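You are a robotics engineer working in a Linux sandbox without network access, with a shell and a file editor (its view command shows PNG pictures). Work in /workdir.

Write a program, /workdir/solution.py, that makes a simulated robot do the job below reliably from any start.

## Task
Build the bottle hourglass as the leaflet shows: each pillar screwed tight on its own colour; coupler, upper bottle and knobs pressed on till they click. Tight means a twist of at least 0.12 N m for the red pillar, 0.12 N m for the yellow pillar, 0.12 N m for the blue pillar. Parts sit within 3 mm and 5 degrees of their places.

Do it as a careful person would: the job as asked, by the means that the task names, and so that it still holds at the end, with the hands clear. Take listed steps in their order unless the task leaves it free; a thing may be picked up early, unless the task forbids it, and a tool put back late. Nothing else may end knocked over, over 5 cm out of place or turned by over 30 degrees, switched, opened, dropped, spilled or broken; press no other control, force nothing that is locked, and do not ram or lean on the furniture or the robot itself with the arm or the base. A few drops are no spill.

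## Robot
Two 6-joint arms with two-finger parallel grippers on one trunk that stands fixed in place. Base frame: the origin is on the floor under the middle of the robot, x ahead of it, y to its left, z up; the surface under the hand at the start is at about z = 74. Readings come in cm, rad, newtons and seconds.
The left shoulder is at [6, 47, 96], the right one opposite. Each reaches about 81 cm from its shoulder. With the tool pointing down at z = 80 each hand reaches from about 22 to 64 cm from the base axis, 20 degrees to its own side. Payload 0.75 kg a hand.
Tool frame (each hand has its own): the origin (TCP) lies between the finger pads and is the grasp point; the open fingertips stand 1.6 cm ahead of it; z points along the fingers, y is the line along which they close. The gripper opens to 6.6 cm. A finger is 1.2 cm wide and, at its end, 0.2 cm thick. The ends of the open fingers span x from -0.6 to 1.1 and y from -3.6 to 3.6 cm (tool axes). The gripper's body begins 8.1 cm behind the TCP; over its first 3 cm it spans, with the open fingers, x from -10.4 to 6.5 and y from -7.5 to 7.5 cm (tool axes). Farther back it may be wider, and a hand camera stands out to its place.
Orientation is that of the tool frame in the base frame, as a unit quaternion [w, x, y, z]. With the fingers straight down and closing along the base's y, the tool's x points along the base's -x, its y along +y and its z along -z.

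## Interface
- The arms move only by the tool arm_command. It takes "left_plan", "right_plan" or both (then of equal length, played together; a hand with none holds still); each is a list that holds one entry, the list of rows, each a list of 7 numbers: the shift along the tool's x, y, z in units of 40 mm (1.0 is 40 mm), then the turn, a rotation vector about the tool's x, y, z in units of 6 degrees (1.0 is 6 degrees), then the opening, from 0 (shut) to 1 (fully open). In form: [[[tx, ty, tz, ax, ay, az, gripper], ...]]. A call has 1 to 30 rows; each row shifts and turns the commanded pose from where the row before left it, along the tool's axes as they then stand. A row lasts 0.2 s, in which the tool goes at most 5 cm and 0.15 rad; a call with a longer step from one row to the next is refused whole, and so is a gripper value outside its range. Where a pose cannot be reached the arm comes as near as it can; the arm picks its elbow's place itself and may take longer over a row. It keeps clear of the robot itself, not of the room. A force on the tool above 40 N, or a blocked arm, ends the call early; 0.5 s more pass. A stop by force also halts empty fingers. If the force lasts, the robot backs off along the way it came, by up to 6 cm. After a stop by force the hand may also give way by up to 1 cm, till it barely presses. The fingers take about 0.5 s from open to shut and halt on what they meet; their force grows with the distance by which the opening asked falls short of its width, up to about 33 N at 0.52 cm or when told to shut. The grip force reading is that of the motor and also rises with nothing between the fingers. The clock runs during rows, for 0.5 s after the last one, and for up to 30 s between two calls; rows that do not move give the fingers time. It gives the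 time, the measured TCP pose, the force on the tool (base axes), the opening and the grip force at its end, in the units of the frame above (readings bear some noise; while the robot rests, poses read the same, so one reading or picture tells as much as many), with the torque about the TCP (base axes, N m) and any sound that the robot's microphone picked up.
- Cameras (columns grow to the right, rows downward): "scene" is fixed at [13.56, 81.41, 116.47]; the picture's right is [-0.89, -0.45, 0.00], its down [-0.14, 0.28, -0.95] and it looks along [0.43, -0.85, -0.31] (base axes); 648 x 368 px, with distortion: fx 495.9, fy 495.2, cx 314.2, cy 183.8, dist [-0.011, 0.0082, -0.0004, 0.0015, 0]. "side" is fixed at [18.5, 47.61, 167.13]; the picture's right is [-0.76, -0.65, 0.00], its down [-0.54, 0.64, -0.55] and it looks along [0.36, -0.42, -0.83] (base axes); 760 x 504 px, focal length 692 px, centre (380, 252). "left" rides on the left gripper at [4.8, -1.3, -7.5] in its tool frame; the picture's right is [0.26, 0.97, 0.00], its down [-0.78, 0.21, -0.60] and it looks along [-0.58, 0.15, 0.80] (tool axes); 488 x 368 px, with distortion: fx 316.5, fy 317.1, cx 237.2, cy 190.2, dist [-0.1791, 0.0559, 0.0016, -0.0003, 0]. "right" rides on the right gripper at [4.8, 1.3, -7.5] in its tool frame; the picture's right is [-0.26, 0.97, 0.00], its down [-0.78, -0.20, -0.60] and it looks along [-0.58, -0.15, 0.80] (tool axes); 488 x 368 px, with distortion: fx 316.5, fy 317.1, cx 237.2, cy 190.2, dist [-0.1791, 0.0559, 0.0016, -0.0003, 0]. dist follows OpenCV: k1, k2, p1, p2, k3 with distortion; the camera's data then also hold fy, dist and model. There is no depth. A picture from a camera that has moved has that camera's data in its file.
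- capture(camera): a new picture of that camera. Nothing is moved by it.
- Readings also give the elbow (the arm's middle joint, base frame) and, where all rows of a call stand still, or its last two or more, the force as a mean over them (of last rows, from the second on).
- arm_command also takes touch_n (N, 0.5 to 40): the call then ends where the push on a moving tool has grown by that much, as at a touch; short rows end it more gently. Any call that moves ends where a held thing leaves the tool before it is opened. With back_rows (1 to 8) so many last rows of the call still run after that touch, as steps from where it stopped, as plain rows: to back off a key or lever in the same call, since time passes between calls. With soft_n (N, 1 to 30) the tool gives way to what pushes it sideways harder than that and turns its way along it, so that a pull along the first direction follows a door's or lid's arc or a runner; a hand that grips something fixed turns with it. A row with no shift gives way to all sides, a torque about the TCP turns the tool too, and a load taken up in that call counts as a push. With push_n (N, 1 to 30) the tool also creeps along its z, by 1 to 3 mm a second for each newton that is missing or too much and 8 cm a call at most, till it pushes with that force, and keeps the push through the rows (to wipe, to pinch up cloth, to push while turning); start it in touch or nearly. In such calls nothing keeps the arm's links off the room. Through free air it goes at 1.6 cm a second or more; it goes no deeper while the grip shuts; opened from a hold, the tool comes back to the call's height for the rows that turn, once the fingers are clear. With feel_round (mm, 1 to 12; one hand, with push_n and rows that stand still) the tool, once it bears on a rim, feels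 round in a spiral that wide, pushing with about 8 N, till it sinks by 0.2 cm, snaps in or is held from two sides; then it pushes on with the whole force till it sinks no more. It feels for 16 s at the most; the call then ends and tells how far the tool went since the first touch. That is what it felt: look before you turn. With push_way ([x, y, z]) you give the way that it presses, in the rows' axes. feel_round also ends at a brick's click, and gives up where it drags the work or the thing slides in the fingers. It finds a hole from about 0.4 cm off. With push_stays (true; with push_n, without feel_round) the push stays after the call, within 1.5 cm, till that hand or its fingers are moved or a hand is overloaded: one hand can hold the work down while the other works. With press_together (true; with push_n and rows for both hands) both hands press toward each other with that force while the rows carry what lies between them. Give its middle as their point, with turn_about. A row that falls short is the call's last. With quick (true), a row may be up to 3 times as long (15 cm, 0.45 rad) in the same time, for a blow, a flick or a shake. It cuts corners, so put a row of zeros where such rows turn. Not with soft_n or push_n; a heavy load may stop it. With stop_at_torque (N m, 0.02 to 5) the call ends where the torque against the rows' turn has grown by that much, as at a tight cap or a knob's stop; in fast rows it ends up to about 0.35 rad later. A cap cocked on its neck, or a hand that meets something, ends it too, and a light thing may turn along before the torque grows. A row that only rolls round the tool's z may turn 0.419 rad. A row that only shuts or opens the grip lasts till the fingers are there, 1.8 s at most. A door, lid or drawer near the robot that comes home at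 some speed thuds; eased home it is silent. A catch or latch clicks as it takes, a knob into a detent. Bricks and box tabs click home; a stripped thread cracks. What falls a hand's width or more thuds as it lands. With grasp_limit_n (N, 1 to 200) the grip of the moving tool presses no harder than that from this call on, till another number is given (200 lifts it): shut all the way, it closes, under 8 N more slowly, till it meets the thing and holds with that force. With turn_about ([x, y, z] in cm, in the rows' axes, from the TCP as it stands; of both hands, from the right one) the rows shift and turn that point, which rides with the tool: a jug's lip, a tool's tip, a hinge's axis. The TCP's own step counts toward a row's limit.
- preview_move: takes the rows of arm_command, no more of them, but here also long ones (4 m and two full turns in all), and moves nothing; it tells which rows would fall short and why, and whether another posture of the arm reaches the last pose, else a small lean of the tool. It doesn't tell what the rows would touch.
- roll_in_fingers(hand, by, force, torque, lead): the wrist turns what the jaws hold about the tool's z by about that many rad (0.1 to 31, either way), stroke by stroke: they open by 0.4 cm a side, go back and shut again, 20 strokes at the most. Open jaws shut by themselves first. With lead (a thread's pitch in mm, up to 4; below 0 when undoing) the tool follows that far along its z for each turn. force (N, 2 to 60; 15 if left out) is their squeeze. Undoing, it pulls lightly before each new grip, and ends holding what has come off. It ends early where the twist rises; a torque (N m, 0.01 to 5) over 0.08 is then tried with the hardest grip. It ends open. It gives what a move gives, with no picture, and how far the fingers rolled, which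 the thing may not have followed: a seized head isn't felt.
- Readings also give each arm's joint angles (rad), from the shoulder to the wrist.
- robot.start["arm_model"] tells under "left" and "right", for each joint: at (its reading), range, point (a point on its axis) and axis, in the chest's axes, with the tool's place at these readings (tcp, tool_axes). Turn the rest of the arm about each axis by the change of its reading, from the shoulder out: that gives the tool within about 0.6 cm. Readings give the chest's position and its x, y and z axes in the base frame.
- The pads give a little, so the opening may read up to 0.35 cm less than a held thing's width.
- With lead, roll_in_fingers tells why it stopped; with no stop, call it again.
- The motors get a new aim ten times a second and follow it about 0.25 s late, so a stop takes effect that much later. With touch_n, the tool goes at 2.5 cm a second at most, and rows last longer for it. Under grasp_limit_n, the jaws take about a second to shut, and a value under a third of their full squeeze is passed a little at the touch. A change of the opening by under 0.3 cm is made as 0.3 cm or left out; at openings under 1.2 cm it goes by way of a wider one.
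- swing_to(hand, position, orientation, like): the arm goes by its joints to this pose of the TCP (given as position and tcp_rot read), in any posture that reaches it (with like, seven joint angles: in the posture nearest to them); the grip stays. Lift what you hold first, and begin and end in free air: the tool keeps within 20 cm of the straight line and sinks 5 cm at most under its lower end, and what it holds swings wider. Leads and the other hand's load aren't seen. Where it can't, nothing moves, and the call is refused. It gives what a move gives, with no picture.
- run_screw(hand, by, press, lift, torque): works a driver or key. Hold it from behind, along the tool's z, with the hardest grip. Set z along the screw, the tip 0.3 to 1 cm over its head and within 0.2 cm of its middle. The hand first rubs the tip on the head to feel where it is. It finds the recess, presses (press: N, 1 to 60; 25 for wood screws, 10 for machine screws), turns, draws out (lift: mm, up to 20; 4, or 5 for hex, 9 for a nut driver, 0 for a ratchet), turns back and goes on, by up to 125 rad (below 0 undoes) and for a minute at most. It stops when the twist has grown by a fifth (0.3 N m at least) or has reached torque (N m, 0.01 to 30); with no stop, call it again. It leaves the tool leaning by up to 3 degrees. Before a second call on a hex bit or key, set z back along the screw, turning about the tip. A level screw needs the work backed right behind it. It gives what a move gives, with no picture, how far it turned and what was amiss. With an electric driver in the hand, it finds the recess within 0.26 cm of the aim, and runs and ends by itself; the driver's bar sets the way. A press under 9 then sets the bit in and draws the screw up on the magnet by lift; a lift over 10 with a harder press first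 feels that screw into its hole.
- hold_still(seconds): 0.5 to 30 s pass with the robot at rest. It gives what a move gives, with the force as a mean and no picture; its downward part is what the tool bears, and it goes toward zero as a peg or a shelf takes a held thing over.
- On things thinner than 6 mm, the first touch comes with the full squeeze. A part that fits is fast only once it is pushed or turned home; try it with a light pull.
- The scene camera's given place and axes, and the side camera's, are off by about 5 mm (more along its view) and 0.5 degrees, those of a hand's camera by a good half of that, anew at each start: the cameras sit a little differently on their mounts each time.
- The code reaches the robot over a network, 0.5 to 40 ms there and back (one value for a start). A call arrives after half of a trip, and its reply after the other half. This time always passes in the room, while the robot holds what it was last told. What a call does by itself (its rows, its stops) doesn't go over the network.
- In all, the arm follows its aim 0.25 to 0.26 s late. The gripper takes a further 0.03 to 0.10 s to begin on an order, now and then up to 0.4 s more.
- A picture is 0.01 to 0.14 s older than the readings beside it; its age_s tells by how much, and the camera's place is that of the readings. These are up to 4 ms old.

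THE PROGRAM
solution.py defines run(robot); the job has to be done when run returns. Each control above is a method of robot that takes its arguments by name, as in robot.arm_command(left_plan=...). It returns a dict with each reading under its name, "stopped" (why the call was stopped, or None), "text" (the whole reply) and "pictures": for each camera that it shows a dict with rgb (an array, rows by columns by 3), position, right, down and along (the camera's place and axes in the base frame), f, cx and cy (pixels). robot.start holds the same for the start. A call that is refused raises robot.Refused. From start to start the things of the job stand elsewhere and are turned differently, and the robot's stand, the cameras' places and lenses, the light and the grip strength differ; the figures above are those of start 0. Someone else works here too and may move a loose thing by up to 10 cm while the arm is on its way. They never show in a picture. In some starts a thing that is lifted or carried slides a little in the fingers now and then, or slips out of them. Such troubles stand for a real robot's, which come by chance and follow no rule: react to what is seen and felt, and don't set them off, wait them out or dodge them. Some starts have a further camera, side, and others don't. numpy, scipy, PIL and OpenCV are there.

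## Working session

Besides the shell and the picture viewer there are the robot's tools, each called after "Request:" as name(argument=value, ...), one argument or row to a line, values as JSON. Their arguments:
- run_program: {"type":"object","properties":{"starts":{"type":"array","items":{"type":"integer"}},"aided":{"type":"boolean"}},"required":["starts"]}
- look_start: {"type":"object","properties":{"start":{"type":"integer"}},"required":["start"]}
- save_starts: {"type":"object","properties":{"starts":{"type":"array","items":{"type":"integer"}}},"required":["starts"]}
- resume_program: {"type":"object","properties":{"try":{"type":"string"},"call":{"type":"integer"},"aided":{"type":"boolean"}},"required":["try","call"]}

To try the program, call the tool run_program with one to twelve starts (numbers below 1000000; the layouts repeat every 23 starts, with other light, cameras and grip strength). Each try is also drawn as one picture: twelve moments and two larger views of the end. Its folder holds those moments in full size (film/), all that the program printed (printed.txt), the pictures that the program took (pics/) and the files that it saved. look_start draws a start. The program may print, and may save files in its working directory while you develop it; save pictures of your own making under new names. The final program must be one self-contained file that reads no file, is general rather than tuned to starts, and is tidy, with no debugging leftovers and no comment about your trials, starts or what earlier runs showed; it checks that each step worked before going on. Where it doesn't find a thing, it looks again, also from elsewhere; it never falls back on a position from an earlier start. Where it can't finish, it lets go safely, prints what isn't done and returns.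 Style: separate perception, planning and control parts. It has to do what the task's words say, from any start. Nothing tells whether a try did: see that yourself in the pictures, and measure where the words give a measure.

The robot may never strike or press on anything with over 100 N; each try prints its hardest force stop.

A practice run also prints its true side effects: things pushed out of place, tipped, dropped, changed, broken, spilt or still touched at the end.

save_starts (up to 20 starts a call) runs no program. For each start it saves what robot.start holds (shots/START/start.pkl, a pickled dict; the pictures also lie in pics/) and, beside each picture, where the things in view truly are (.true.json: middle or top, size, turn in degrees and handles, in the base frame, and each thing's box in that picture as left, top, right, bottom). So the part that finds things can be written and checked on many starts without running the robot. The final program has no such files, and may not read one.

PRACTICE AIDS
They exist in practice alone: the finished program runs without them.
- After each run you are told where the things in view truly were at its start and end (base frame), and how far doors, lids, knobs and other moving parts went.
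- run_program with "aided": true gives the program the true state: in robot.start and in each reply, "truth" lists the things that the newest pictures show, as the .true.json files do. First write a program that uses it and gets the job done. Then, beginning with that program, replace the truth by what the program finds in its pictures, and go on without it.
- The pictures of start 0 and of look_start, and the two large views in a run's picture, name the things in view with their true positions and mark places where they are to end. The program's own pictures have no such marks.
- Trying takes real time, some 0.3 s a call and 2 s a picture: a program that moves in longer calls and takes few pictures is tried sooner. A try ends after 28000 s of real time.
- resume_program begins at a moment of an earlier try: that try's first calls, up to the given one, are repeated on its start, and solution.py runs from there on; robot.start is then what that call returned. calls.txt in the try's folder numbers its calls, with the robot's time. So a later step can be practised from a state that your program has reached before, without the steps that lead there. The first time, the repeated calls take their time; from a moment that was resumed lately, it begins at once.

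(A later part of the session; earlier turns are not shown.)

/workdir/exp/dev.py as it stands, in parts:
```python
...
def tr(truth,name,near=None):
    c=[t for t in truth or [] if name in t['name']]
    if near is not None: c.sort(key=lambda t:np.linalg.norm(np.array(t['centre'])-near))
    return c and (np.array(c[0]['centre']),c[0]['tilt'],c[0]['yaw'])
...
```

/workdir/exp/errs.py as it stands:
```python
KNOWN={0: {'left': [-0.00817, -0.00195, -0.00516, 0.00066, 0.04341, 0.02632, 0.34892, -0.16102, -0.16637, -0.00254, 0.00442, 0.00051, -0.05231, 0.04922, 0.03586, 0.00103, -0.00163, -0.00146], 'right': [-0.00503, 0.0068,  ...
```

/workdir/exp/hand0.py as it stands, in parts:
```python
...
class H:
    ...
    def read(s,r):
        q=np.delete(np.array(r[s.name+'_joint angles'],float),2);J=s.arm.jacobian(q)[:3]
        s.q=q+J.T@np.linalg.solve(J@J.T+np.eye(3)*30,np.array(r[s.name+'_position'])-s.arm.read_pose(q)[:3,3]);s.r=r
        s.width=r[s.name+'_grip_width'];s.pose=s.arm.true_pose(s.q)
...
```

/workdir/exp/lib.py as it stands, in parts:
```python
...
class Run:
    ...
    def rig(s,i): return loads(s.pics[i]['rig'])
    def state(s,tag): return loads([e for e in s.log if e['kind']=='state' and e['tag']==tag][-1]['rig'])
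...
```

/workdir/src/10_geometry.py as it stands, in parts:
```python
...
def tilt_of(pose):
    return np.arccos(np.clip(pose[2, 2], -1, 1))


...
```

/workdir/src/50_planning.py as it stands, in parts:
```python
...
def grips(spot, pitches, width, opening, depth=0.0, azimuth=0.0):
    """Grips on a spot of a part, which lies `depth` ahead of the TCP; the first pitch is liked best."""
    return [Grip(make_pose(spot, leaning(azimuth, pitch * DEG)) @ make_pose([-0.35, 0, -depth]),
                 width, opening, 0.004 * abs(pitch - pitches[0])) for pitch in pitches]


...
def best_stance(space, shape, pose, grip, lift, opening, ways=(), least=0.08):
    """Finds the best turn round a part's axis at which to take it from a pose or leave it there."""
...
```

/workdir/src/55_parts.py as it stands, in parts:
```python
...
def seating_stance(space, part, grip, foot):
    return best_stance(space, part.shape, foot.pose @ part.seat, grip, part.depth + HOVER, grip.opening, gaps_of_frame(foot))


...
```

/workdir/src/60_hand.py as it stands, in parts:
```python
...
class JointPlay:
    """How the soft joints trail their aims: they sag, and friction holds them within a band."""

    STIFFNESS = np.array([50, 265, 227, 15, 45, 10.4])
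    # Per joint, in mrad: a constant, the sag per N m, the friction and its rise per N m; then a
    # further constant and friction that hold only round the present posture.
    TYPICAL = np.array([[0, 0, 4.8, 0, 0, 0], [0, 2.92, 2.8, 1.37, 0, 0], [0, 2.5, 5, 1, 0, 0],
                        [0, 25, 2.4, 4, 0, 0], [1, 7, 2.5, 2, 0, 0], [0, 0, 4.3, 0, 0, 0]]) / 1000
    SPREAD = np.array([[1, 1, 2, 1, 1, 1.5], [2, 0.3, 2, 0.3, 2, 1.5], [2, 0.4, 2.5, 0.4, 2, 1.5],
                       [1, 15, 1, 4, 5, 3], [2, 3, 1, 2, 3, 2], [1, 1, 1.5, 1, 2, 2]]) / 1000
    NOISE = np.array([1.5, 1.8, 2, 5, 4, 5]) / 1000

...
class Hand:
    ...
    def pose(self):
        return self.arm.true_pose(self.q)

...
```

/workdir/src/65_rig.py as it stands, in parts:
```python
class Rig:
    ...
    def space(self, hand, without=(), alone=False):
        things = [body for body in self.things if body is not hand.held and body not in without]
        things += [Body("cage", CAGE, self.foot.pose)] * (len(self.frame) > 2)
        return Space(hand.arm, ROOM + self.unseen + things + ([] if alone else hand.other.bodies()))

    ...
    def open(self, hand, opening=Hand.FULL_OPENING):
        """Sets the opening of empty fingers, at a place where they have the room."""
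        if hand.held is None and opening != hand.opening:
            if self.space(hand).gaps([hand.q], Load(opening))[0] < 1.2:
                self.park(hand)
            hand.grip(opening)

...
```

```bash
cd /workdir; cat src/75_* exp/dev.py exp/g1.py exp/tail.py
```

```text
# ======================================================================================
# The steps of the leaflet
# ======================================================================================

# Readings of the wrist, N m; up to 0.1 of them is its own friction.
SEATED_TWIST, TIGHT_TWIST = 0.17, 0.23


def slide_foot(rig):
    """Slides the foot by its middle hole to where the hands can work over it."""
    for _ in range(6):
        path = foot_path(rig.foot, rig.things, rig.left.arm.shoulder)
        if np.linalg.norm(path[-1] - rig.foot.pose[:2, 3]) < 1.5:
            return
        hand = min(rig.hands, key=lambda hand: np.linalg.norm(hand.arm.shoulder - rig.foot.middle))
        try:
            way = way_onto_foot(rig.space(hand, alone=True), rig.foot, [0], (74, 68, 62, 56, 50))
            rig.open(hand, 0)
            rig.travel(hand, way[-1], way)
            before = rig.foot.pose
            if share_found(sight_frame(rig, hand)[0]) < 0.4:
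                raise Setback("the foot is no longer where it was")
            hand.go_in(way, rig.foot.pose @ inverse(before))
            sight_frame(rig, hand)
            hole = transform(rig.foot.pose, UP * FOOT.height)
            hand.land(shifted(hand.pose, hole - transform(hand.pose, FINGERTIPS)), FINGERTIPS, 0.8)
            start = hand.pose
            say('hole', transform(start, FINGERTIPS) - hole)
            if transform(start, FINGERTIPS)[2] > hole[2] - 0.2:
                raise Setback("the fingertips missed the hole in the foot")
            swivels = [about_z(heading([*spot, 0] - hand.arm.shoulder) - heading(hole - hand.arm.shoulder)) for spot in path]
            poses = [shifted(turned_about(start, hole, swivel), [*spot - hole[:2], 0]) for spot, swivel in zip(path, swivels)]
            hand.way_out = [poses[-1], shifted(poses[-1], 4 * UP)]
            hand.move(*poses[3:], poses[-1], pace=0.6, force=5 * unit([*path[-1] - path[0], 0]) - 4 * UP)
            say('slid', transform(hand.pose, FINGERTIPS) - [*path[-1], hole[2]])
            hand.relax()
            rig.move_frame(shifted(rig.foot.pose, (transform(hand.pose, FINGERTIPS) - hole) * [1, 1, 0]))
        except Setback as setback:
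            print("Sliding the foot:", setback)
        hand.withdraw()
        find_frame(rig, hand)


def pick(rig, hand, part):
    """Finds a loose part, takes it and lifts it into free air."""
    search(rig, hand, part)
    transfer = plan_transfer(rig.space(hand, [part], alone=True), part, rig.foot)
    if transfer is None:
        raise NoWay(f"the {part.name} cannot be taken as it lies")
    stance, grip = transfer.stance, transfer.grip
    rig.open(hand, transfer.opening)
    rig.travel(hand, stance.empty[-1], stance.empty + stance.loaded)
    motion = sight_part(rig, hand, part)
    hand.go_in(stance.empty, motion)
    motion = sight_part(rig, hand, part) @ motion
    hand.home_in(hand.poses_at([stance.q], motion)[0], 0.1)
    hand.grip(0)
    if not max(grip.width - 0.5, 0.3 * grip.width) < hand.width < grip.width + 0.6:
        hand.grip(transfer.opening)
        raise Setback(f"the fingers missed the {part.name}")
    hand.held, hand.hold, hand.gripped = part, inverse(grip.pose), hand.width
    hand.way_out = hand.poses_at(stance.loaded, motion)
    hand.withdraw()


def target_of(rig, part):
    """The part's seat, over its base as that truly stands."""
    seat = rig.foot.pose @ part.seat
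    if part.base is rig.foot or part.shape is YOKE:
        return seat
    return part.base.pose @ inverse(part.base.seat) @ part.seat


def bring(rig, hand, part):
    """Carries the held part to just over its seat; gives the stance there."""
    for look in range(2):
        grip = Grip(inverse(hand.hold), hand.width, part.grips[0].opening)
        stance = seating_stance(rig.space(hand, alone=True), part, grip, rig.foot)
        if stance is None:
            raise NoWay(f"the {part.name} cannot be seated as it is held")
        if look == 0 or np.abs(stance.loaded[-1] - hand.goal).max() > 0.15:
            rig.travel(hand, stance.loaded[-1], stance.loaded + stance.empty)
        if look == 0:
            sight_frame(rig, hand)
    hand.way_out = hand.poses_at(stance.loaded)
    over = hand.way_out[0][2, 3] + part.depth + HOVER - 0.1
    hand.move(*[pose for pose in hand.way_out[::-1] if pose[2, 3] > over], pace=0.8)
    return stance


def line_up(rig, hand, part, postures):
    """Measures the held part against its seat and turns it true, hovering."""
    for _ in range(3):
        guesses = sight_frame(rig, hand, watch(rig, hand, postures), [part.base] * (part.base is not rig.foot))
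        postures.reverse()
        if min(share_found(guesses[0]), share_found(guesses[-1])) < 0.3:
            raise Setback(f"the {part.name} is not seen over its seat")
        motion = onto(part.pose, shifted(target_of(rig, part), (part.depth + HOVER) * UP), part.shape)
        if np.linalg.norm(turn_vector(motion[:3, :3])) < 0.06:
            return
        hand.move(motion @ hand.pose, pace=0.5)


def enter(rig, hand, part):
    """Lowers the held part till it has begun to go on; where it rests on a rim, it is set down anew."""
    entry = onto(part.pose, shifted(target_of(rig, part), part.depth * UP), part.shape) @ hand.pose
    mouth, drift = hand.hold[:3, 3], np.zeros(3)
    for offset in at_height(np.vstack([np.zeros((4, 2)), circle(0.08, 6)]), 0):
        hand.land(shifted(entry, offset - drift), mouth, 0.45)
        miss = transform(hand.pose, mouth) - transform(entry, mouth)
        say('enter', offset, drift, miss)
        if miss[2] > -0.25 and np.linalg.norm((miss - offset)[:2]) < 0.2:
            hand.work_in(shifted(entry, offset - drift - 0.4 * UP), mouth, 3, 0.5)
            say('stir', transform(hand.pose, mouth) - transform(entry, mouth), hand.force)
        if transform(hand.pose, mouth)[2] < transform(entry, mouth)[2] - 0.25:
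            return
        drift += np.clip(4 * np.linalg.norm((miss - offset)[:2]), 0.4, 0.85) * (miss - offset) * [1, 1, 0]
    raise Setback(f"the {part.name} does not go onto its seat")


def press_home(rig, hand, part):
    """Pushes the held part down, harder and harder, till it clicks or is at its seat; tells whether it is."""
    seat = target_of(rig, part)
    home, hand.heard = onto(part.pose, seat, part.shape) @ hand.pose, ""
    aim = home
    for force in np.arange(2, part.force + 1, 3):
        if force < 6:
            hand.work_in(aim, hand.hold[:3, 3], force, 0.3)
        else:
            hand.push(aim, force)
        miss = (hand.pose - home)[:3, 3]
        say('press', force, miss, hand.force, hand.width, hand.heard)
        seated = "snap" in hand.heard or "click" in hand.heard if part.clicks else miss[2] < 0.15
        if seated:
            break
        aim = shifted(aim, -0.7 * miss * [1, 1, 0])
    hand.relax()
    return seated


def mount(rig, part):
    """Takes a part to its seat, presses it home, lets go and checks that it sits."""
    hand = rig.hand_for(part)
    if hand.held is not part:
        pick(rig, hand, part)
    stance = bring(rig, hand, part)
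    rim = transform(part.pose, part.shape.points[part.shape.points[:, 2] < 1.1])
    postures = plan_watching(rig, hand, np.vstack([rim, rim - 0.4 * UP]))
    line_up(rig, hand, part, postures)
    enter(rig, hand, part)
    press_home(rig, hand, part)
    hand.held, part.pose = None, target_of(rig, part)
    hand.grip(part.grips[0].opening)
    hand.way_out = hand.poses_at(stance.empty)
    hand.withdraw()
    rig.frame.append(part)
    guesses = sight_frame(rig, hand, watch(rig, hand, postures[:1]), [part])
    say('seated', part.name, share_found(guesses[1]), difference(onto(rig.foot.pose @ part.seat, part.pose, part.shape) @ rig.foot.pose @ part.seat, rig.foot.pose @ part.seat).round(3))


def twist_stroke(hand, knurl, chunks, limit):
    """Takes the knurl anew and turns it clockwise, chunk by chunk, up to a twist; gives the greatest twist felt.

    The chunks are short, since a knurl that slips for long rolls out of the pads.
    """
    hand.home_in(make_pose(knurl, hand.arm.true_pose(hand.goal)[:3, :3]), 0.15)
    hand.grip(0, 22)
    width, peak = hand.width, 0.0
    if abs(width - 2.05) > 0.35:
        raise Setback("the fingers missed the knurl")
    for chunk in chunks:
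        hand.roll(chunk)
        peak = max(peak, hand.twist)
        say('twist', hand.twist, hand.width, hand.pose[:3, 3] - knurl, round(hand.aim[5] - hand.q[5], 4))
        if peak > limit or hand.width < width - 0.15:
            break
    hand.grip(3.6)
    return peak


def screw_in(hand, knurl):
    """Turns a pillar till it comes up hard, then slowly on till it is tight; tells whether it is."""
    for _ in range(7):
        hand.roll_to(-2.8)
        if twist_stroke(hand, knurl, [(0.4, 0.2, 0.1)] * 8, SEATED_TWIST) > SEATED_TWIST:
            hand.roll_to(-0.4)
            if twist_stroke(hand, knurl, [(0.08, 0.07)] * 5, TIGHT_TWIST + 0.05) > TIGHT_TWIST:
                return True
    return False


def tighten(rig, pillar):
    """Screws a pillar in from above, stroke by stroke, while the other hand holds the foot down."""
    hand, holder = rig.left, rig.right
    way = way_to_knurl(rig.space(hand, alone=True), pillar)
    swept = [body for roll in np.linspace(-2.8, 2.8, 8) for body in hand.arm.bodies(way[0] + np.eye(6)[5] * roll, 3.6)]
    room = Space(holder.arm, rig.space(holder, alone=True).bodies + swept + hand.arm.bodies(way[-1], 3.6))
    descent = way_onto_foot(room, rig.foot, (2.5, 4, 5), (30, 36, 27))
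    rig.open(holder, 0)
    rig.travel(holder, descent[-1], descent)
    holder.go_in(descent)
    holder.move(shifted(holder.pose, -0.8 * UP), pace=0.5, force=-14 * UP)
    say('holder', holder.force, transform(inverse(rig.foot.pose) @ holder.pose, FINGERTIPS))
    rig.open(hand, 3.6)
    rig.travel(hand, way[-1], first=False)
    hand.go_in(way, sight_part(rig, hand, pillar))
    sight_part(rig, hand, pillar)
    tight = screw_in(hand, transform(pillar.pose, KNURL))
    if tight:
        pillar.seat = shifted(pillar.seat, -0.3 * UP)
        pillar.pose = rig.foot.pose @ pillar.seat
    hand.roll_to(0)
    hand.withdraw()
    holder.move(holder.way_out[0], pace=0.5)
    sight_frame(rig, holder, [hand.shoot()])
    holder.withdraw()
    rig.park(holder)
    if not tight:
        raise Setback(f"the {pillar.name} does not get tight")


def look_round(rig):
    for hand in rig.hands:
        if hand.pose[2, 3] < 106:
            hand.move(shifted(hand.pose, (107 - hand.pose[2, 3]) * UP))
    for hand in rig.hands:
        rig.park(hand.other)
        if calibrate(rig, hand, HIGH_VIEWS, 24) < 3:
            find_frame(rig, hand)
            calibrate(rig, hand, HIGH_VIEWS, 24)
    for hand in rig.hands:
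        survey(rig, hand)
    rig.unseen = []


import pickle,io,os,traceback,time
np.set_printoptions(precision=2,suppress=True,linewidth=200)
class DEV: rig=None;robot=None;f=None;npic=0;names=None
def _names():
    if DEV.names is None:
        N={}
        for k,v in list(globals().items()):
            if isinstance(v,(Lathe,Plate,Convex)): N['S:'+k]=v
        for k,v in PILLARS.items(): N['P:'+k]=v
        for k,sd in (('FRAME_TRAY',1),('BOTTLE_TRAY',-1)):
            for i,b in enumerate(TRAY_FITTINGS[sd]): N['T:%s%d'%(k,i)]=b.shape
        for k,v in list(globals().items()):
            if isinstance(v,type) and v.__module__==Hand.__module__: N['C:'+k]=v
        N['U']=Rig.UNSEEN;DEV.names=N
    return DEV.names
class _P(pickle.Pickler):
    def persistent_id(s,o):
        if o is DEV.robot and o is not None: return 'robot'
        if isinstance(o,Gripper): return 'G:%d'%o.side
        return s.ids.get(id(o))
class _U(pickle.Unpickler):
    def persistent_load(s,k):
        if k=='robot': return DEV.robot
        if k[:2]=='G:': return Gripper(int(k[2:]))
        return _names()[k]
def dumps(o):
    b=io.BytesIO();p=_P(b);p.ids={id(v):k for k,v in _names().items()};p.dump(o);return b.getvalue()
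def loads(b): return _U(io.BytesIO(b)).load()
def note(**e):
    if DEV.f is None: DEV.f=open('log.pkl','wb')
    pickle.dump(e,DEV.f);DEV.f.flush()
def say(*a): note(kind='say',text=' '.join(str(x) for x in a),t=DEV.rig.left.reply['t'] if DEV.rig else 0)
_call=Hand.call
def _logged(self,control,**a):
    try: _call(self,control,**a)
    except Setback as e: say('SETBACK',e);raise
    finally:
        self.reply={k:v for k,v in self.reply.items() if k not in('pictures','truth','arm_model')};self.other.reply=self.reply
        note(kind='swing' if 'position' in a else 'rows',h=self.name,q=self.q,qc=self.q if 'position' in a else self.aim,goal=self.goal,pose=self.pose,r=self.reply)
Hand.call=_logged
_shoot=Hand.shoot
def _shot(self):
    cap=self.robot.capture;got={}
    class Spy:
        Refused=self.robot.Refused
        def capture(s,**a): got.update(cap(**a));return got
    r,self.robot=self.robot,Spy()
    try: P=_shoot(self)
    finally: self.robot=r
    P.index=DEV.npic;P.truth=DEV.truth=got.get('truth');d=got['pictures'][self.name]
    for h in DEV.rig.hands: h.reply={k:v for k,v in h.reply.items() if k not in('pictures','truth','arm_model')}
    note(kind='pic',index=DEV.npic,h=self.name,t=self.reply['t'],pic={k:v for k,v in d.items() if k!='rgb'},truth=got.get('truth'),rig=dumps(DEV.rig));DEV.npic+=1
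    return P
Hand.shoot=_shot
_init=Rig.__init__
def _rinit(self,robot):
    DEV.robot=robot;_init(self,robot);DEV.rig=self
Rig.__init__=_rinit
def checkpoint(tag,obj=None): note(kind='state',tag=tag,t=DEV.rig.left.reply['t'],rig=dumps(DEV.rig),obj=dumps(obj))
def read_log(run):
    f=open(f'/workdir/runs/{run}/log.pkl','rb');o=[]
    while True:
        try: o.append(pickle.load(f))
        except EOFError: return o
def restore(robot,run):
    DEV.robot=robot;e=[e for e in read_log(run) if 'rig' in e and e['t']<=robot.start['t']+0.01][-1]
    rig=DEV.rig=loads(e['rig'])
    for h in rig.hands: h.take_readings(robot.start)
    print('restored',e['kind'],e.get('tag'),e['t'],robot.start['t']);return rig
def tr(truth,name,near=None):
    c=[t for t in truth or [] if name in t['name']]
    if near is not None: c.sort(key=lambda t:np.linalg.norm(np.array(t['centre'])-near))
    return c and (np.array(c[0]['centre']),c[0]['tilt'],c[0]['yaw'])
def true_bodies(truth,M):
    B=[]
    for t in truth:
        n=t['name'];c=np.array(t['centre'],float);R=about_z((t["yaw"]-90*(3<t["tilt"]<177))*DEG)@about_y(t["tilt"]*DEG)
        sh=PILLARS[n.split()[0]] if 'pillar' in n else {'hourglass foot':FOOT,'brass collar':COLLAR,'three-armed yoke':YOKE,'cork cup':LOWER_CUP if t['tilt']<90 else UPPER_CUP,'sand-filled mini bottle':SAND_BOTTLE,'ball knob':KNOB,'neck coupler':COUPLER,'empty mini bottle':EMPTY_BOTTLE}[n]
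        if sh is UPPER_CUP: R=R@about_y(np.pi)
        if sh in(FOOT,YOKE): R=R@about_z(np.pi/2)
        if sh is YOKE: c=c-1.3*R[:,0]
        b=Body(n,sh,M@make_pose(c-R[:,2]*sh.height/2,R));b.tilted=R[2,2]<0.99;B.append(b)
    return B
def truth0(s):
    import glob,json
    o={}
    for f in glob.glob(f'/workdir/shots/{s}/pics/*.true.json'):
        for t in json.load(open(f))['things']: o[t['name'],tuple(t['centre'])]=t
    return list(o.values())
def alignment(rig,start):
    f=tr(truth0(start%23),'foot');p=rig.calibration.places[0];d=wrapped(p[2]-(f[2]+90)*DEG)
    return make_pose([*p[:2],0],about_z(0.5*d))@make_pose([-f[0][0],-f[0][1],0])
def guarded(f):
    def run(robot):
        try: f(robot)
        except Exception as e:
            tb=traceback.format_exc();say('EXC',tb[-420:].replace('\n',' / '))
        say('cpu',time.process_time());checkpoint('end')
    return run
def restore_at(robot,run):
    rig=restore(robot,run)
    for e in read_log(run):
        if 'r' in e and e['r']['t']<=robot.start['t']+0.05: h=getattr(rig,e['h']);h.aim,h.goal=e['qc'],e['goal']
    return rig
def report(rig,tag):
    t=DEV.robot.capture(camera='scene').get('truth') or [];note(kind='capture')
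    f=tr(t,'foot');say('TRUTH',tag,f,[(x['name'][:8],(np.array(x['centre'])-f[0]).round(2).tolist(),x['tilt'])+(x['yaw']-f[2],)*('pillar' in x['name']) for x in t if f and np.linalg.norm(np.array(x['centre'])[:2]-f[0][:2])<8 and 'foot' not in x['name'] and (tag=='all' or any(w in x['name'] for w in tag.split()[:2] if len(w)>2))])
def resume(robot):
    import glob
    DEV.robot=robot;C=[]
    for d in sorted(glob.glob('/workdir/runs/*'))[::-1]:
        if not os.path.exists(d+'/log.pkl') or int(os.path.basename(d)[:3])<28: continue
        try: L=read_log(os.path.basename(d))
        except Exception: continue
        for e in L:
            if e['kind']=='state' and abs(e['t']-robot.start['t'])<2.5 and e['tag']!='end':
                rig=loads(e['rig']);C.append((max(np.abs(np.delete(robot.start[h.name+'_joint angles'],2)-h.q).max() for h in rig.hands),len(C),d,e['tag'],rig))
        if C and min(C)[0]<0.004: break
    miss,_,d,tag,rig=min(C);DEV.rig=rig;print('resumed',d,tag,round(miss,4));assert miss<0.05
    for h in rig.hands: h.take_readings(robot.start)
    for h in rig.hands:
        if h.play.terms.shape[1]==4: o=h.play;h.play=JointPlay(h.arm);h.play.terms[:,:4]=o.terms;h.play.covariance[:,:4,:4]=o.covariance
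    for old,new in zip(rig.parts,leaflet(rig.foot)):
        for k in ('grips','depth','force','clicks','lean')+('seat',)*(old not in rig.frame): setattr(old,k,getattr(new,k))
    return rig,tag
def run(robot):
    rig,tag=resume(robot) if robot.start['t']>5 else (Rig(robot),'start')
    def cal():
        for k,h in enumerate(rig.hands): say('cal',calibrate(rig,h,LOW_VIEWS,16))
        say(np.array(rig.calibration.surprises).round(0))
    S=[('start',None),('surveyed',lambda:(look_round(rig),say('missing',[p.name for p in rig.parts if p.pose is None]))),('slid',lambda:(slide_foot(rig),say('foot',rig.foot.pose[:2,3]))),('calibrated',cal)]
    for p in rig.parts:
        S+=[('picked '+p.name,lambda p=p:pick(rig,rig.hand_for(p),p)),('mounted '+p.name,lambda p=p:(mount(rig,p),report(rig,p.name)))]
        if 'pillar'==p.name.split()[1 if ' ' in p.name else 0]: S+=[('tight '+p.name,lambda p=p:(tighten(rig,p),report(rig,p.name)))]
    for name,f in S[[n for n,_ in S].index(tag)+1:]:
        f();checkpoint(name)
        if name==globals().get('UNTIL'): break
run=guarded(run)
```

```bash
cd /workdir; sed -i 's/STIFFNESS = np.array(\[50, 265, 227, 15, 45, 10.4\])/STIFFNESS = np.array([110, 250, 230, 55, 90, 22])/' src/60_hand.py; cat exp/lib.py; cat tools/show.py tools/sight.py tools/says.py; python tools/says.py 049_start0 | tail -30
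```

```text
import glob,pickle,sys,json,os,time
for _f in sorted(glob.glob('/workdir/src/[0-8]*.py'))+['/workdir/exp/dev.py']: exec(compile(open(_f).read(),_f,'exec'))
sys.path.insert(0,'/workdir/tools'); from mont import mont
def load_start(s): return pickle.load(open(f'/workdir/shots/{s}/start.pkl','rb'))
def proj(pic,Pc):
    x=Pc[...,0]/Pc[...,2];y=Pc[...,1]/Pc[...,2];k1,k2,p1,p2,_=pic.get('dist',np.zeros(5));r=x*x+y*y;f=1+k1*r+k2*r*r
    return np.stack([pic['f']*(x*f+2*p1*x*y+p2*(r+2*x*x))+pic['cx'],pic.get('fy',pic['f'])*(y*f+p1*(r+2*y*y)+2*p2*x*y)+pic['cy']],-1)
def plane(P,o,ex,ey,xr,yr,ppc,step=1,gamma=0.65):
    xs=np.arange(xr[0],xr[1],1/ppc);ys=np.arange(yr[1],yr[0],-1/ppc);uv=P.project(o+xs[None,:,None]*ex+ys[:,None,None]*ey).astype(np.float32)
    im=cv2.remap(np.ascontiguousarray(P.raw[...,::-1]),uv[...,0],uv[...,1],cv2.INTER_CUBIC);im=(255*(im/255.)**gamma).astype(np.uint8);ov=im.copy()
    for x in np.arange(np.ceil(xr[0]/step)*step,xr[1],step):
        u=int(round((x-xr[0])*ppc));cv2.line(ov,(u,0),(u,2000),(255,255,0),1);cv2.putText(im,'%g'%x,(u+2,12),0,0.35,(0,0,255),1)
    for y in np.arange(np.ceil(yr[0]/step)*step,yr[1],step):
        u=int(round((yr[1]-y)*ppc));cv2.line(ov,(0,u),(2000,u),(255,255,0),1);cv2.putText(im,'%g'%y,(2,u-2),0,0.35,(0,0,255),1)
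    return cv2.addWeighted(im,0.8,ov,0.2,0)
exec(open('/workdir/exp/errs.py').read())
def arms(s):
    st=load_start(s);A={h:ArmModel(h,st) for h in('left','right')}
    for h in A: A[h].errors=np.array(KNOWN[s][h])
    return A
def mkpic(data,arm,q,rb=()):
    P=Picture(data,arm,q,list(rb));P.raw=data['rgb'];return P
def pic004(name,A):
    p=json.load(open(f'/workdir/runs/004_start0/pics/{name}.json'));p['rgb']=cv2.imread(f'/workdir/runs/004_start0/pics/{name}.png')[...,::-1].copy()
    a=A[name.split('_')[1]];C=camera_pose(p);q=min(a.readings_for(C@inverse(a.mount)),key=lambda q:abs(q[3])+0.3*abs(q[5]))
    return mkpic(p,a,q)
def draw(P,bodies,scale=2,others=None,flip=True,crop=None,step=4.0,gamma=0.8):
    im=cv2.resize((255*(np.clip(P.raw,0,255)/255.)**gamma).astype(np.uint8)[...,::-1],None,fx=scale,fy=scale,interpolation=cv2.INTER_CUBIC)
    for b in bodies:
        if isinstance(b.shape,Convex): continue
        e=P.edges(b,bodies if others is None else others,step)
        for u in P.project(e.points): cv2.circle(im,tuple(np.round(((u+0.5)*scale-0.5)*8).astype(int).tolist()),int(3+1.5*scale),(0,255,0),-1,cv2.LINE_AA,3)
    if crop is not None:
        c=np.round(P.project(crop[0])*scale).astype(int);h=int(crop[1]*scale*P.focal[0]/np.linalg.norm(crop[0]-P.camera[:3,3]))
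        im=cv2.getRectSubPix(im,(2*h,2*h),tuple(c.astype(float)))
        if len(crop)>2: im=cv2.resize(im,(crop[2],crop[2]),interpolation=cv2.INTER_AREA)
    return np.ascontiguousarray(im[::-1,::-1]) if flip and P.camera[2,1]>0 else im
def log(run): return pickle.load(open(f'/workdir/runs/{run}/log.pkl','rb'))
class Run:
    def __init__(s,name):
        s.name=name=os.path.basename(glob.glob('/workdir/runs/'+name)[-1]);s.log=read_log(name);s.pics=[e for e in s.log if e['kind']=='pic'];s.start=int(name.split('start')[1])
        s.files=[f for f in sorted(glob.glob(f'/workdir/runs/{name}/pics/*.png'),key=lambda f:int(os.path.basename(f).split('_')[0])) if not os.path.basename(f).startswith('000_') and 'scene' not in f and 'side' not in f][-len(s.pics):]
    def rig(s,i): return loads(s.pics[i]['rig'])
    def state(s,tag): return loads([e for e in s.log if e['kind']=='state' and e['tag']==tag][-1]['rig'])
    def pic(s,i,errors_of=None):
        e=s.pics[i];rig=s.rig(i);h=getattr(rig,e['h'])
        if errors_of:
            for a,b in zip(rig.hands,errors_of.hands): a.arm.errors=b.arm.errors
        P=mkpic(dict(e['pic'],rgb=cv2.imread(s.files[i])[...,::-1].copy()),h.arm,h.q,[b for b in h.bodies() if b.name=='finger']+h.other.bodies());P.rig=rig;P.truth=e['truth'];P.index=i;return P
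    def says(s):
        for e in s.log:
            if e['kind']=='say': print('%6.1f'%e['t'],e['text'])
def truth0(s):
    o={}
    for f in glob.glob(f'/workdir/shots/{s}/pics/*.true.json'):
        for t in json.load(open(f))['things']: o[t['name'],tuple(t['centre'])]=t
    return list(o.values())
def align(R,rig=None):
    """true base -> calibrated frame, from the foot at start"""
    rig=rig or R.state('end');f=tr(truth0(R.start%23),'foot');p=rig.calibration.places[0]
    d=wrapped(p[2]-(f[2]+90)*DEG)
    y=np.mean([-h.arm.side*h.arm.errors[0]+h.arm.errors[11] for h in rig.hands])
    return make_pose([*p[:2],0],about_z(0.5*d))@make_pose([-f[0][0],-f[0][1],0])
SURVEYS=['024_start0','024_start8']+['025_start%d'%s for s in (26,28,37,39,40,19,21,1,2,11)]
def call_of(run,t):
    import re
    L=[l for l in open(f'/workdir/runs/{run}/calls.txt')]
    return L
def limiting(space,q,load):
    g=[(float(Space(space.arm,[b]).gaps([q],load,False)[0]),b.name) for b in space.bodies]+[(float(Space(space.arm,ROOM[1:]).gaps([q],load)[0]),'table')]
    g=min(g);return '%s %.1f'%(g[1][:10],g[0])
exec(open('/workdir/exp/lib.py').read())
R=Run(sys.argv[1]);s=float(sys.argv[3]);idx=[int(a) for a in sys.argv[4:] if a!='m'] or range(len(R.pics));ims=[]
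for i in idx:
    P=R.pic(i);im=draw(P,P.rig.things if 'm' in sys.argv else [],max(s,1),gamma=0.85)
    ims.append(im if s>=1 else cv2.resize(im,None,fx=s,fy=s,interpolation=cv2.INTER_AREA))
mont(ims,int(sys.argv[2]),'/workdir/v/a.png',[f"{i} {R.pics[i]['h']} {R.pics[i]['t']}" for i in idx])
exec(open('/workdir/exp/lib.py').read())
# sight.py RUN ownpic nwatched half_cm [z] : redo sight_frame and draw
R=Run(sys.argv[1]);i=int(sys.argv[2]);n=int(sys.argv[3]);half=float(sys.argv[4]);Ps=[R.pic(k) for k in [i]+list(range(i-n,i))];rig=Ps[0].rig;hand=getattr(rig,R.pics[i]['h'])
hand.shoot=lambda:Ps[0];part=hand.held or rig.frame[-1];loose=[part] if hand.held is None else [part.base]*(part.base is not rig.foot)
p0=part.pose;G=sight_frame(rig,hand,Ps[1:],loose);print([round(share_found(g),2) for g in G],'foot',difference(rig.foot.pose,make_pose([0,0,74],about_z(heading(rig.foot.pose[:,0])))).round(3),'moved',difference(part.pose,p0).round(3))
print('rel',(part.pose[:3,3]-(rig.foot.pose@part.seat)[:3,3]).round(2),part.pose[:3,2].round(3))
c=part.pose[:3,3]+UP*float(sys.argv[5] if len(sys.argv)>5 else 0)
mont([draw(Ps[0],rig.things,1)]+[draw(P,rig.things,5,crop=(c,half,368)) for P in Ps[1:]],3,'/workdir/v/a.png')
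import sys,pickle,glob,re
pat=sys.argv[2] if len(sys.argv)>2 else ''
g=sys.argv[1] if len(sys.argv)>1 and sys.argv[1]!='-' else sorted(glob.glob('/workdir/runs/*'))[-1].split('/')[-1][:3]+'*'
for d in sorted(glob.glob('/workdir/runs/'+g)):
    print('==',d.split('/')[-1]);f=open(d+'/log.pkl','rb');k=-1
    C=[l.split() for l in open(d+'/calls.txt')];C=[(int(c[0]),float(c[1])) for c in C if c and c[0].isdigit()]
    while True:
        try: e=pickle.load(f)
        except EOFError: break
        if e['kind']=='pic': k=e['index']
        x=e['text'] if e['kind']=='say' else '# %s (call %d, pic %d)'%(e['tag'],max([n for n,t in C if t<=e['t']+0.4],default=0),k) if e['kind']=='state' else None
        if x and re.search(pat,x) and not re.match(r'twist 0\.(0|1[0-3]|1 )',x): print('%4.0f'%e['t'],re.sub(r'(\.\d\d)\d+',r'\1',re.sub(r' +',' ',x.replace('array','').replace('np.float64','')))[:450])
 729 TRUTH coupler (([32.2, 5.2, 75.1]), 0, -173.0) [('neck cou', [-0.1, 0.0, 10.6], 5)]
 729 # mounted coupler (call 574, pic 5)
 749 # picked empty bottle (call 590, pic 9)
 785 enter [0. 0. 0.] [0. 0. 0.] [-0.04 -0.08 -0.48]
 788 press 2 [-0.19 -0.03 -0.11] [-3.3 -4.3 0.6] 4.21 
 789 press 5 [-0.12 0.02 -0.13] [-5.5 -6.5 2.4] 4.21 
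 791 press 8 [-0.11 -0.05 -0.17] [2.2 5.6 8.9] 4.21 
 792 press 11 [-0.09 -0.09 -0.19] [-0.6 1.6 11.6] 4.21 
 792 press 14 [-0.11 -0.28 -0.21] [-3.1 -3. 10.3] 4.21 
 794 press 17 [-0.11 -0.17 -0.34] [-2.8 -2.1 16.2] 4.21 snap
 798 seated empty bottle 0.68 [-0.02 0. -0.07 -0. -0.05 -0. ]
 798 TRUTH empty bottle (([32.2, 5.1, 75.1]), 0, -173.0) [('sand-fil', [0.0, 0.0, 6.0], 0), ('empty mi', [-0.3, 0.0, 15.2], 3)]
 798 # mounted empty bottle (call 621, pic 18)
 820 # picked upper cup (call 636, pic 22)
 853 enter [0. 0. 0.] [0. 0. 0.] [-0.11 0. -0.44]
 856 press 2.0 [0.03 0.02 0. ] [ -6.8 -14.7 -2.3] 1.26 
 861 seated upper cup 0.74 [-0.27 -0.14 -0.06 0.01 -0.03 -0. ]
 861 TRUTH upper cup (([32.2, 5.1, 75.1]), 0, -173.0) [('cork cup', [0.0, 0.0, 1.3], 0), ('cork cup', [-0.3, -0.1, 19.8], 178)]
 861 # mounted upper cup (call 663, pic 31)
 880 # picked yoke (call 677, pic 35)
 910 enter [0. 0. 0.] [0. 0. 0.] [ 0.02 -0.06 -0.46]
 912 press 2.0 [0.04 0. 0.46] [-1.1 5.5 4.3] 2.09 
 913 press 5.0 [ 0.02 -0.02 0.4 ] [1.2 3.8 5.9] 2.09 
 914 press 8.0 [ 0.01 -0.02 0.35] [ 4.5 -6. 12.3] 2.09 
 918 seated yoke 0.69 [ 0.11 -0.02 0.75 -0.04 -0.09 0. ]
 918 TRUTH yoke (([32.3, 5.3, 75.1]), 0, -175.0) [('three-ar', [0.1, -1.3, 21.6], 7)]
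 918 # mounted yoke (call 705, pic 44)
 928 EXC File "solution.py", line 2250, in <lambda> / S+=[('picked '+p.name,lambda p=p:pick(rig,rig.hand_for(p),p)),('mounted '+p.name,lambda p=p:(mount(rig,p),report(rig,p.name)))] / ~~~~^^^^^^^^^^^^^^^^^^^^^^^ / File "solution.py", line 1931, in pick / raise NoWay(f"the {part.name} cannot be taken as it lies") / <run_path>.NoWay: the collar on the red pillar cannot be taken as it lies / 
 928 cpu 50.31
 928 # end (call 713, pic 46)
```

```bash
cd /workdir; python tools/show.py 049_start0 4 1 33 34 35 36 37 38 39 40 41 42 43 44 m; python - <<'E'
exec(open('/workdir/exp/lib.py').read())
R=Run('049_start0')
for i in range(31,47):
    e=R.pics[i]; t=tr(e['truth'],'yoke'); rig=R.rig(i); y=[p for p in rig.parts if p.name=='yoke'][0]
    print(i,e['h'],e['t'],t, y.pose[:3,3], y.pose[:3,2].round(3))
E
```

```text
31 right 860.8 (array([51.6, 18.5, 76. ]), 0, 90.0) [52.99 19.37 75.49] [-0. -0.  1.]
32 left 865.8 (array([51.6, 18.5, 76. ]), 0, 90.0) [52.99 19.37 75.49] [-0. -0.  1.]
33 left 867.6 (array([51.6, 18.5, 76. ]), 0, 90.0) [52.99 19.37 75.49] [-0. -0.  1.]
34 left 872.5 (array([51.6, 18.5, 76. ]), 0, 90.0) [52.89 19.43 75.53] [-0. -0.  1.]
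35 left 874.5 (array([51.6, 18.5, 76. ]), 0, 90.0) [52.87 19.5  75.62] [-0.01  0.    1.  ]
36 left 885.6 (array([ 31.6,   3.8, 100.8]), 8, -173.0) [ 31.21   5.8  100.99] [0.01 0.   1.  ]
37 right 891.4 (array([32.6,  3.6, 99.1]), 7, -174.0) [32.21  5.67 98.89] [0. 0. 1.]
38 right 895.2 (array([32.7,  3.7, 99. ]), 7, -173.0) [32.25  5.71 98.84] [ 0. -0.  1.]
39 left 895.2 (array([32.7,  3.7, 99. ]), 7, -173.0) [32.25  5.71 98.84] [ 0. -0.  1.]
40 right 899.7 (array([32.3,  3.8, 99.2]), 0, -174.0) [32.15  5.63 98.67] [0.01 0.   1.  ]
41 right 903.6 (array([32.3,  3.9, 99.2]), 1, -175.0) [32.17  5.69 98.69] [0. 0. 1.]
42 left 903.6 (array([32.3,  3.9, 99.2]), 1, -175.0) [32.17  5.69 98.69] [0. 0. 1.]
43 right 918.5 (array([32.4,  4. , 96.7]), 7, -175.0) [32.26  5.81 95.39] [-0.  0.  1.]
44 left 918.5 (array([32.4,  4. , 96.7]), 7, -175.0) [32.26  5.81 95.39] [-0.  0.  1.]
45 left 925.9 (array([32.4,  4. , 96.7]), 7, -175.0) [32.39  5.8  96.14] [-0.09  0.04  1.  ]
46 left 927.6 (array([32.4,  4. , 96.7]), 7, -175.0) [32.39  5.8  96.14] [-0.09  0.04  1.  ]
```

View /workdir/v/a.png

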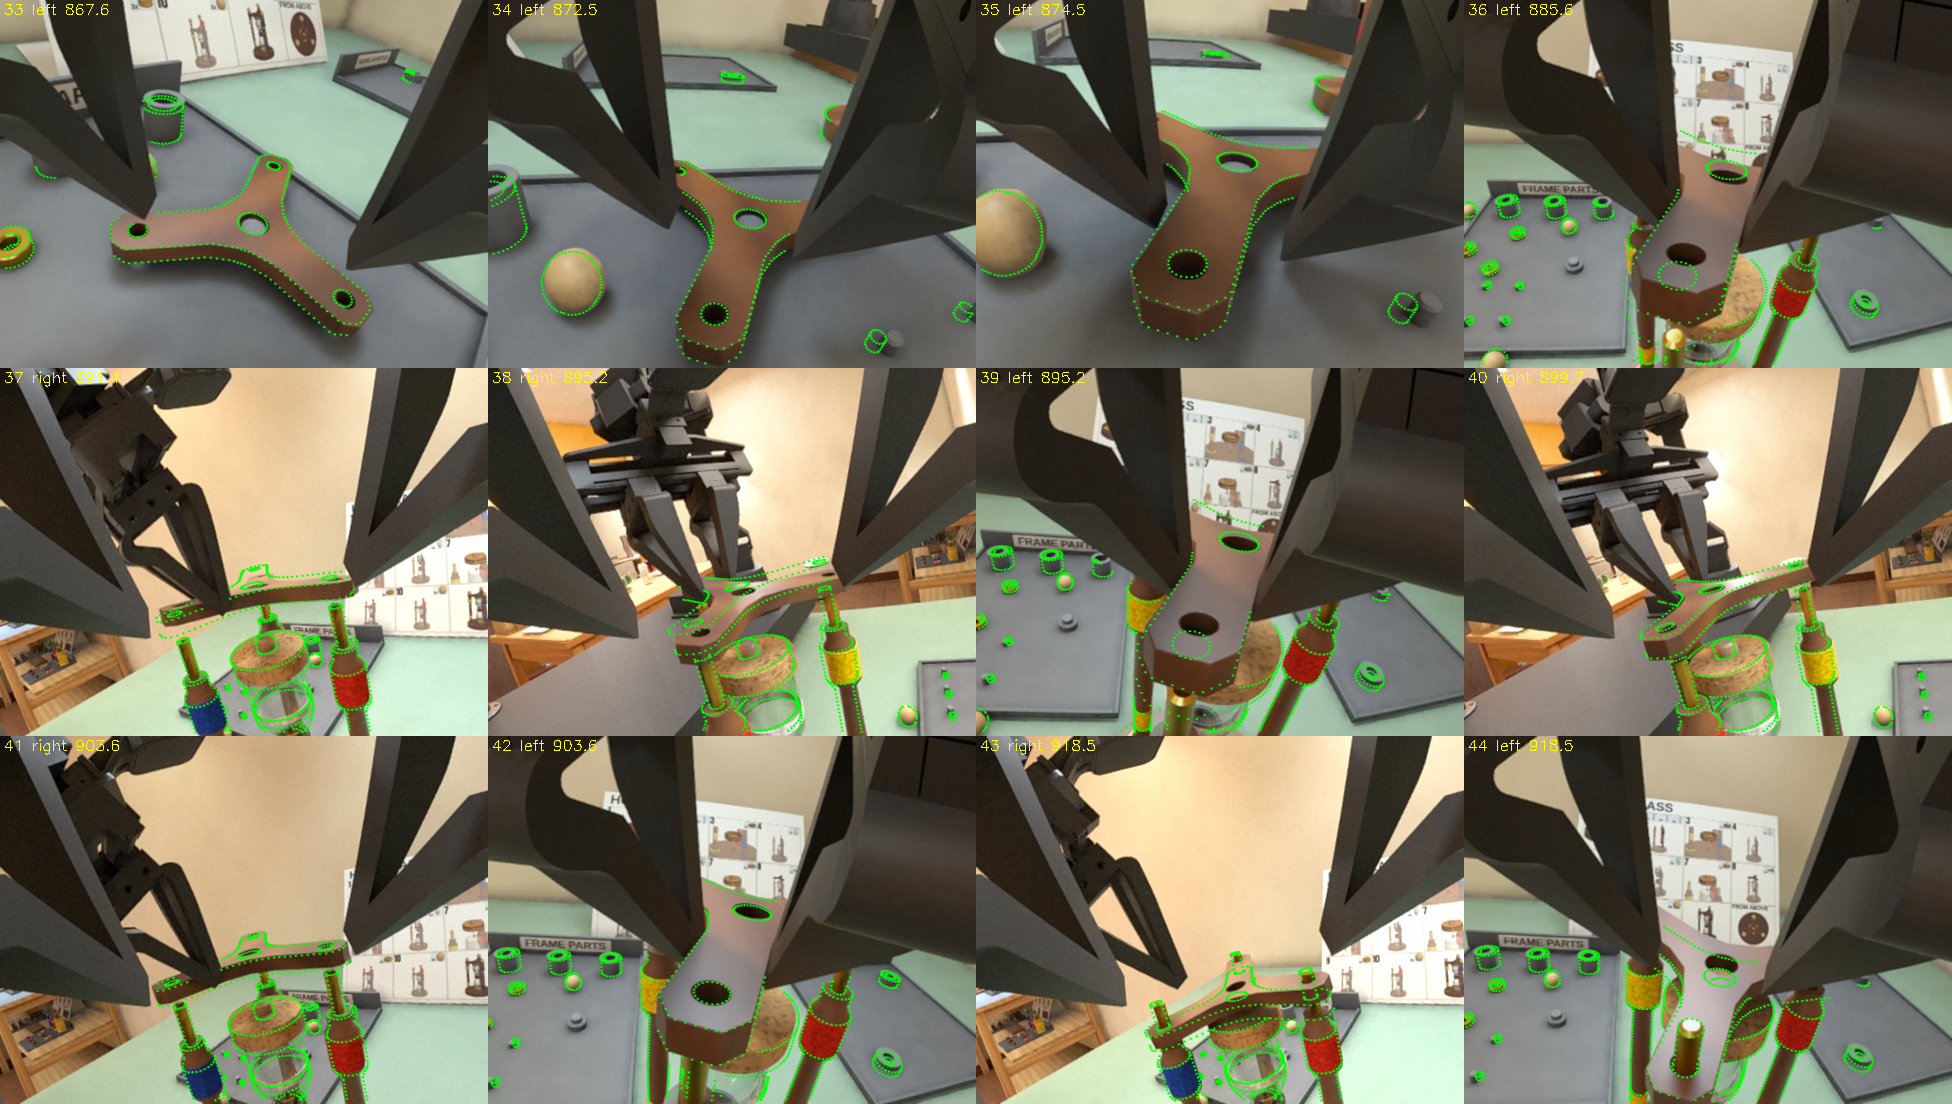

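```bash
cd /workdir
cat exp/c2.py; cat tools/calls.py
```

```text
exec(open('/workdir/exp/lib.py').read())
A=arms(0)
def struct(c,yaw):
    F=make_pose([*c,74],about_z(yaw*DEG));return F,[Body('foot',FOOT,F)]+[Body(n,PILLARS[n],F@make_pose([*s,1.4])) for n,s in zip(PILLAR_COLOURS,PILLAR_SPOTS)]
def show(tag,sp,shape,pose,G,lift,ways,op=None):
    o=[]
    for g in G:
        t=time.time();s=best_stance(sp,shape,pose,g,lift,op or g.opening,ways)
        o.append('   --   ' if s is None else '%5.2f/%.2f/%.1f'%(s.merit,sp.gaps([s.q],Load(op or g.opening))[0],s.q[4]))
    print(tag,*o,'%.2fs'%(time.time()-t))
for yaw in range(0,120,20):
    F,B=struct((33,3),yaw);ways=[F[:3,:3]@level((60+120*k)*DEG) for k in range(3)];B=B+ROOM;print('yaw',yaw)
    sp=Space(A['right'],B);cup=F@make_pose([0,0,1.35])
    show(' cup   ',sp,LOWER_CUP,cup,[g for y in(2.45,-2.45) for g in grips([0.15,y,2.55],(29,31,33),0.5,1.3,0.6)],1.3,ways)
    B.append(Body('cup',LOWER_CUP,cup));sp=Space(A['right'],B);bot=F@make_pose([0,0,2.65])
    show(' sand  ',sp,SAND_BOTTLE,bot,grips([0,0,8.1],(10,20,30,40,50),1.6,2.4,0.3),1.6,ways)
    B.append(Body('b',SAND_BOTTLE,bot));sp=Space(A['right'],B);cp=F@make_pose([0,0,10.25])
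    show(' coupl ',sp,COUPLER,cp,grips([0,0,2.0],(15,20,25,30,35,40),2.6,3.2,0.9),2.0,ways)
    B.append(Body('c',COUPLER,cp));sp=Space(A['right'],B);cp=F@make_pose([0,0,11.85])
    show(' empty ',sp,EMPTY_BOTTLE,cp,grips([0,0,8.0],(40,50,60,70,80),4.2,4.9,0.6),2.0,ways)
sp=Space(A['right'],ROOM+[Body('t',FRAME_TRAY[0][0],make_pose([50,-30,74]))])
for spot in ((50,-30),(64,-35),(40,-25)):
    show('pick coupler',sp,COUPLER,make_pose([*spot,74.6]),grips([0,0,2.0],(15,20,25,30,35,40),2.6,3.2,0.9),2.0,())
    show('pick cup',sp,LOWER_CUP,make_pose([*spot,74.6]),grips([0.15,2.45,2.55],(25,27,29,31,33),0.5,1.3,0.6),2.0,())
exec(open('/workdir/exp/lib.py').read())
R=Run(sys.argv[1]);a,b=int(sys.argv[2]),int(sys.argv[3]);pt=np.array(eval(sys.argv[4])) if len(sys.argv)>4 else np.zeros(3);n=0
for e in R.log:
    if e['kind'] not in('say','state'): n+=1
    if a<=n<=b:
        if e['kind']=='pic': print(n,'pic',e['index'],e['h'])
        elif e['kind']=='say': print('   ',e['text'][:150])
        elif 'r' in e: r=e['r'];h=e['h'];print(n,'%.0f'%r['t'],h[0],e['kind'][:5],transform(e['pose'],pt).round(2),'lag',(1000*(e['q']-e['qc'])).round(0).astype(int),'F',np.round(r[h+'_wrist_force']).astype(int),'w',r[h+'_grip_width'],r['stopped'] or '')
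```

```bash
cd /workdir; cat > exp/k1.py <<'E'
exec(open('/workdir/exp/lib.py').read())
R=Run('049_start0');rig=R.state('end');h=rig.left
for p in rig.parts[9:]:
    print(p.name,p.pose[:3,3],round(tilt_of(p.pose),2))
y=rig.parts[8];y.pose=rig.foot.pose@y.seat
def show(p,G):
    sp=rig.space(h,[p],alone=True);o=[]
    for g in G:
        s=best_stance(sp,p.shape,p.pose,g,2.0,g.opening);t=seating_stance(sp,p,g,rig.foot)
        o.append(('%5.2f/%.2f'%(s.merit,s.q[4]) if s else '   --   ')+' '+('%5.2f/%.2f'%(t.merit,t.q[4]) if t else '  --  '))
    print(p.name[:18],' | '.join(o))
for p in rig.parts[9:12]:
    show(p,grips([0,0,0.5],(50,60,70,80),1.8,3.2,1.42))
for p in rig.parts[9:12]: p.pose=rig.foot.pose@p.seat
for p in rig.parts[12:]:
    show(p,grips([0,0,1.1],(35,45,55,65,75),2.0,3.4,0.7))
E
python exp/k1.py
```

```text
collar on the red pillar [59.11 29.24 74.56] 0.0
collar on the yellow pillar [55.38 35.25 74.6 ] 0.0
collar on the blue pillar [51.84 30.58 74.6 ] 0.0
knob on the red pillar [60.56 21.58 74.6 ] 0.0
knob on the yellow pillar [38.9 24.7 74. ] 0.0
knob on the blue pillar [64.68 39.67 74.  ] 0.0
collar on the red   0.19/1.17  0.14/0.48 |  0.28/0.41  0.21/0.76 |  0.41/0.53  0.28/1.05 |  0.49/0.84  0.34/1.34
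collar on the yell  0.25/1.20  0.13/0.42 |  0.34/1.28  0.20/0.69 |  0.43/1.27  0.28/0.96 |  0.53/1.16  0.36/1.22
collar on the blue  0.29/1.25  0.14/0.39 |  0.37/1.27  0.21/0.65 |  0.49/0.37  0.28/0.90 |  0.59/0.63  0.36/1.15
knob on the red pi  0.39/-0.38  0.16/1.29 |  0.27/1.14  0.19/0.37 |  0.27/0.41  0.18/0.65 |  0.35/0.51  0.19/0.93 |  0.39/0.83  0.23/1.22
knob on the yellow  0.24/-0.96  0.15/1.21 |  0.19/-0.63  0.14/0.37 |  0.14/1.31  0.18/0.59 |  0.18/1.26  0.19/0.85 |  0.22/1.02  0.23/1.11
knob on the blue p  0.14/1.14  0.16/1.28 |  0.12/1.22  0.13/0.41 |  0.12/1.17  0.18/0.55 |  0.14/1.15  0.19/0.81 |  0.20/1.06  0.23/1.05
```

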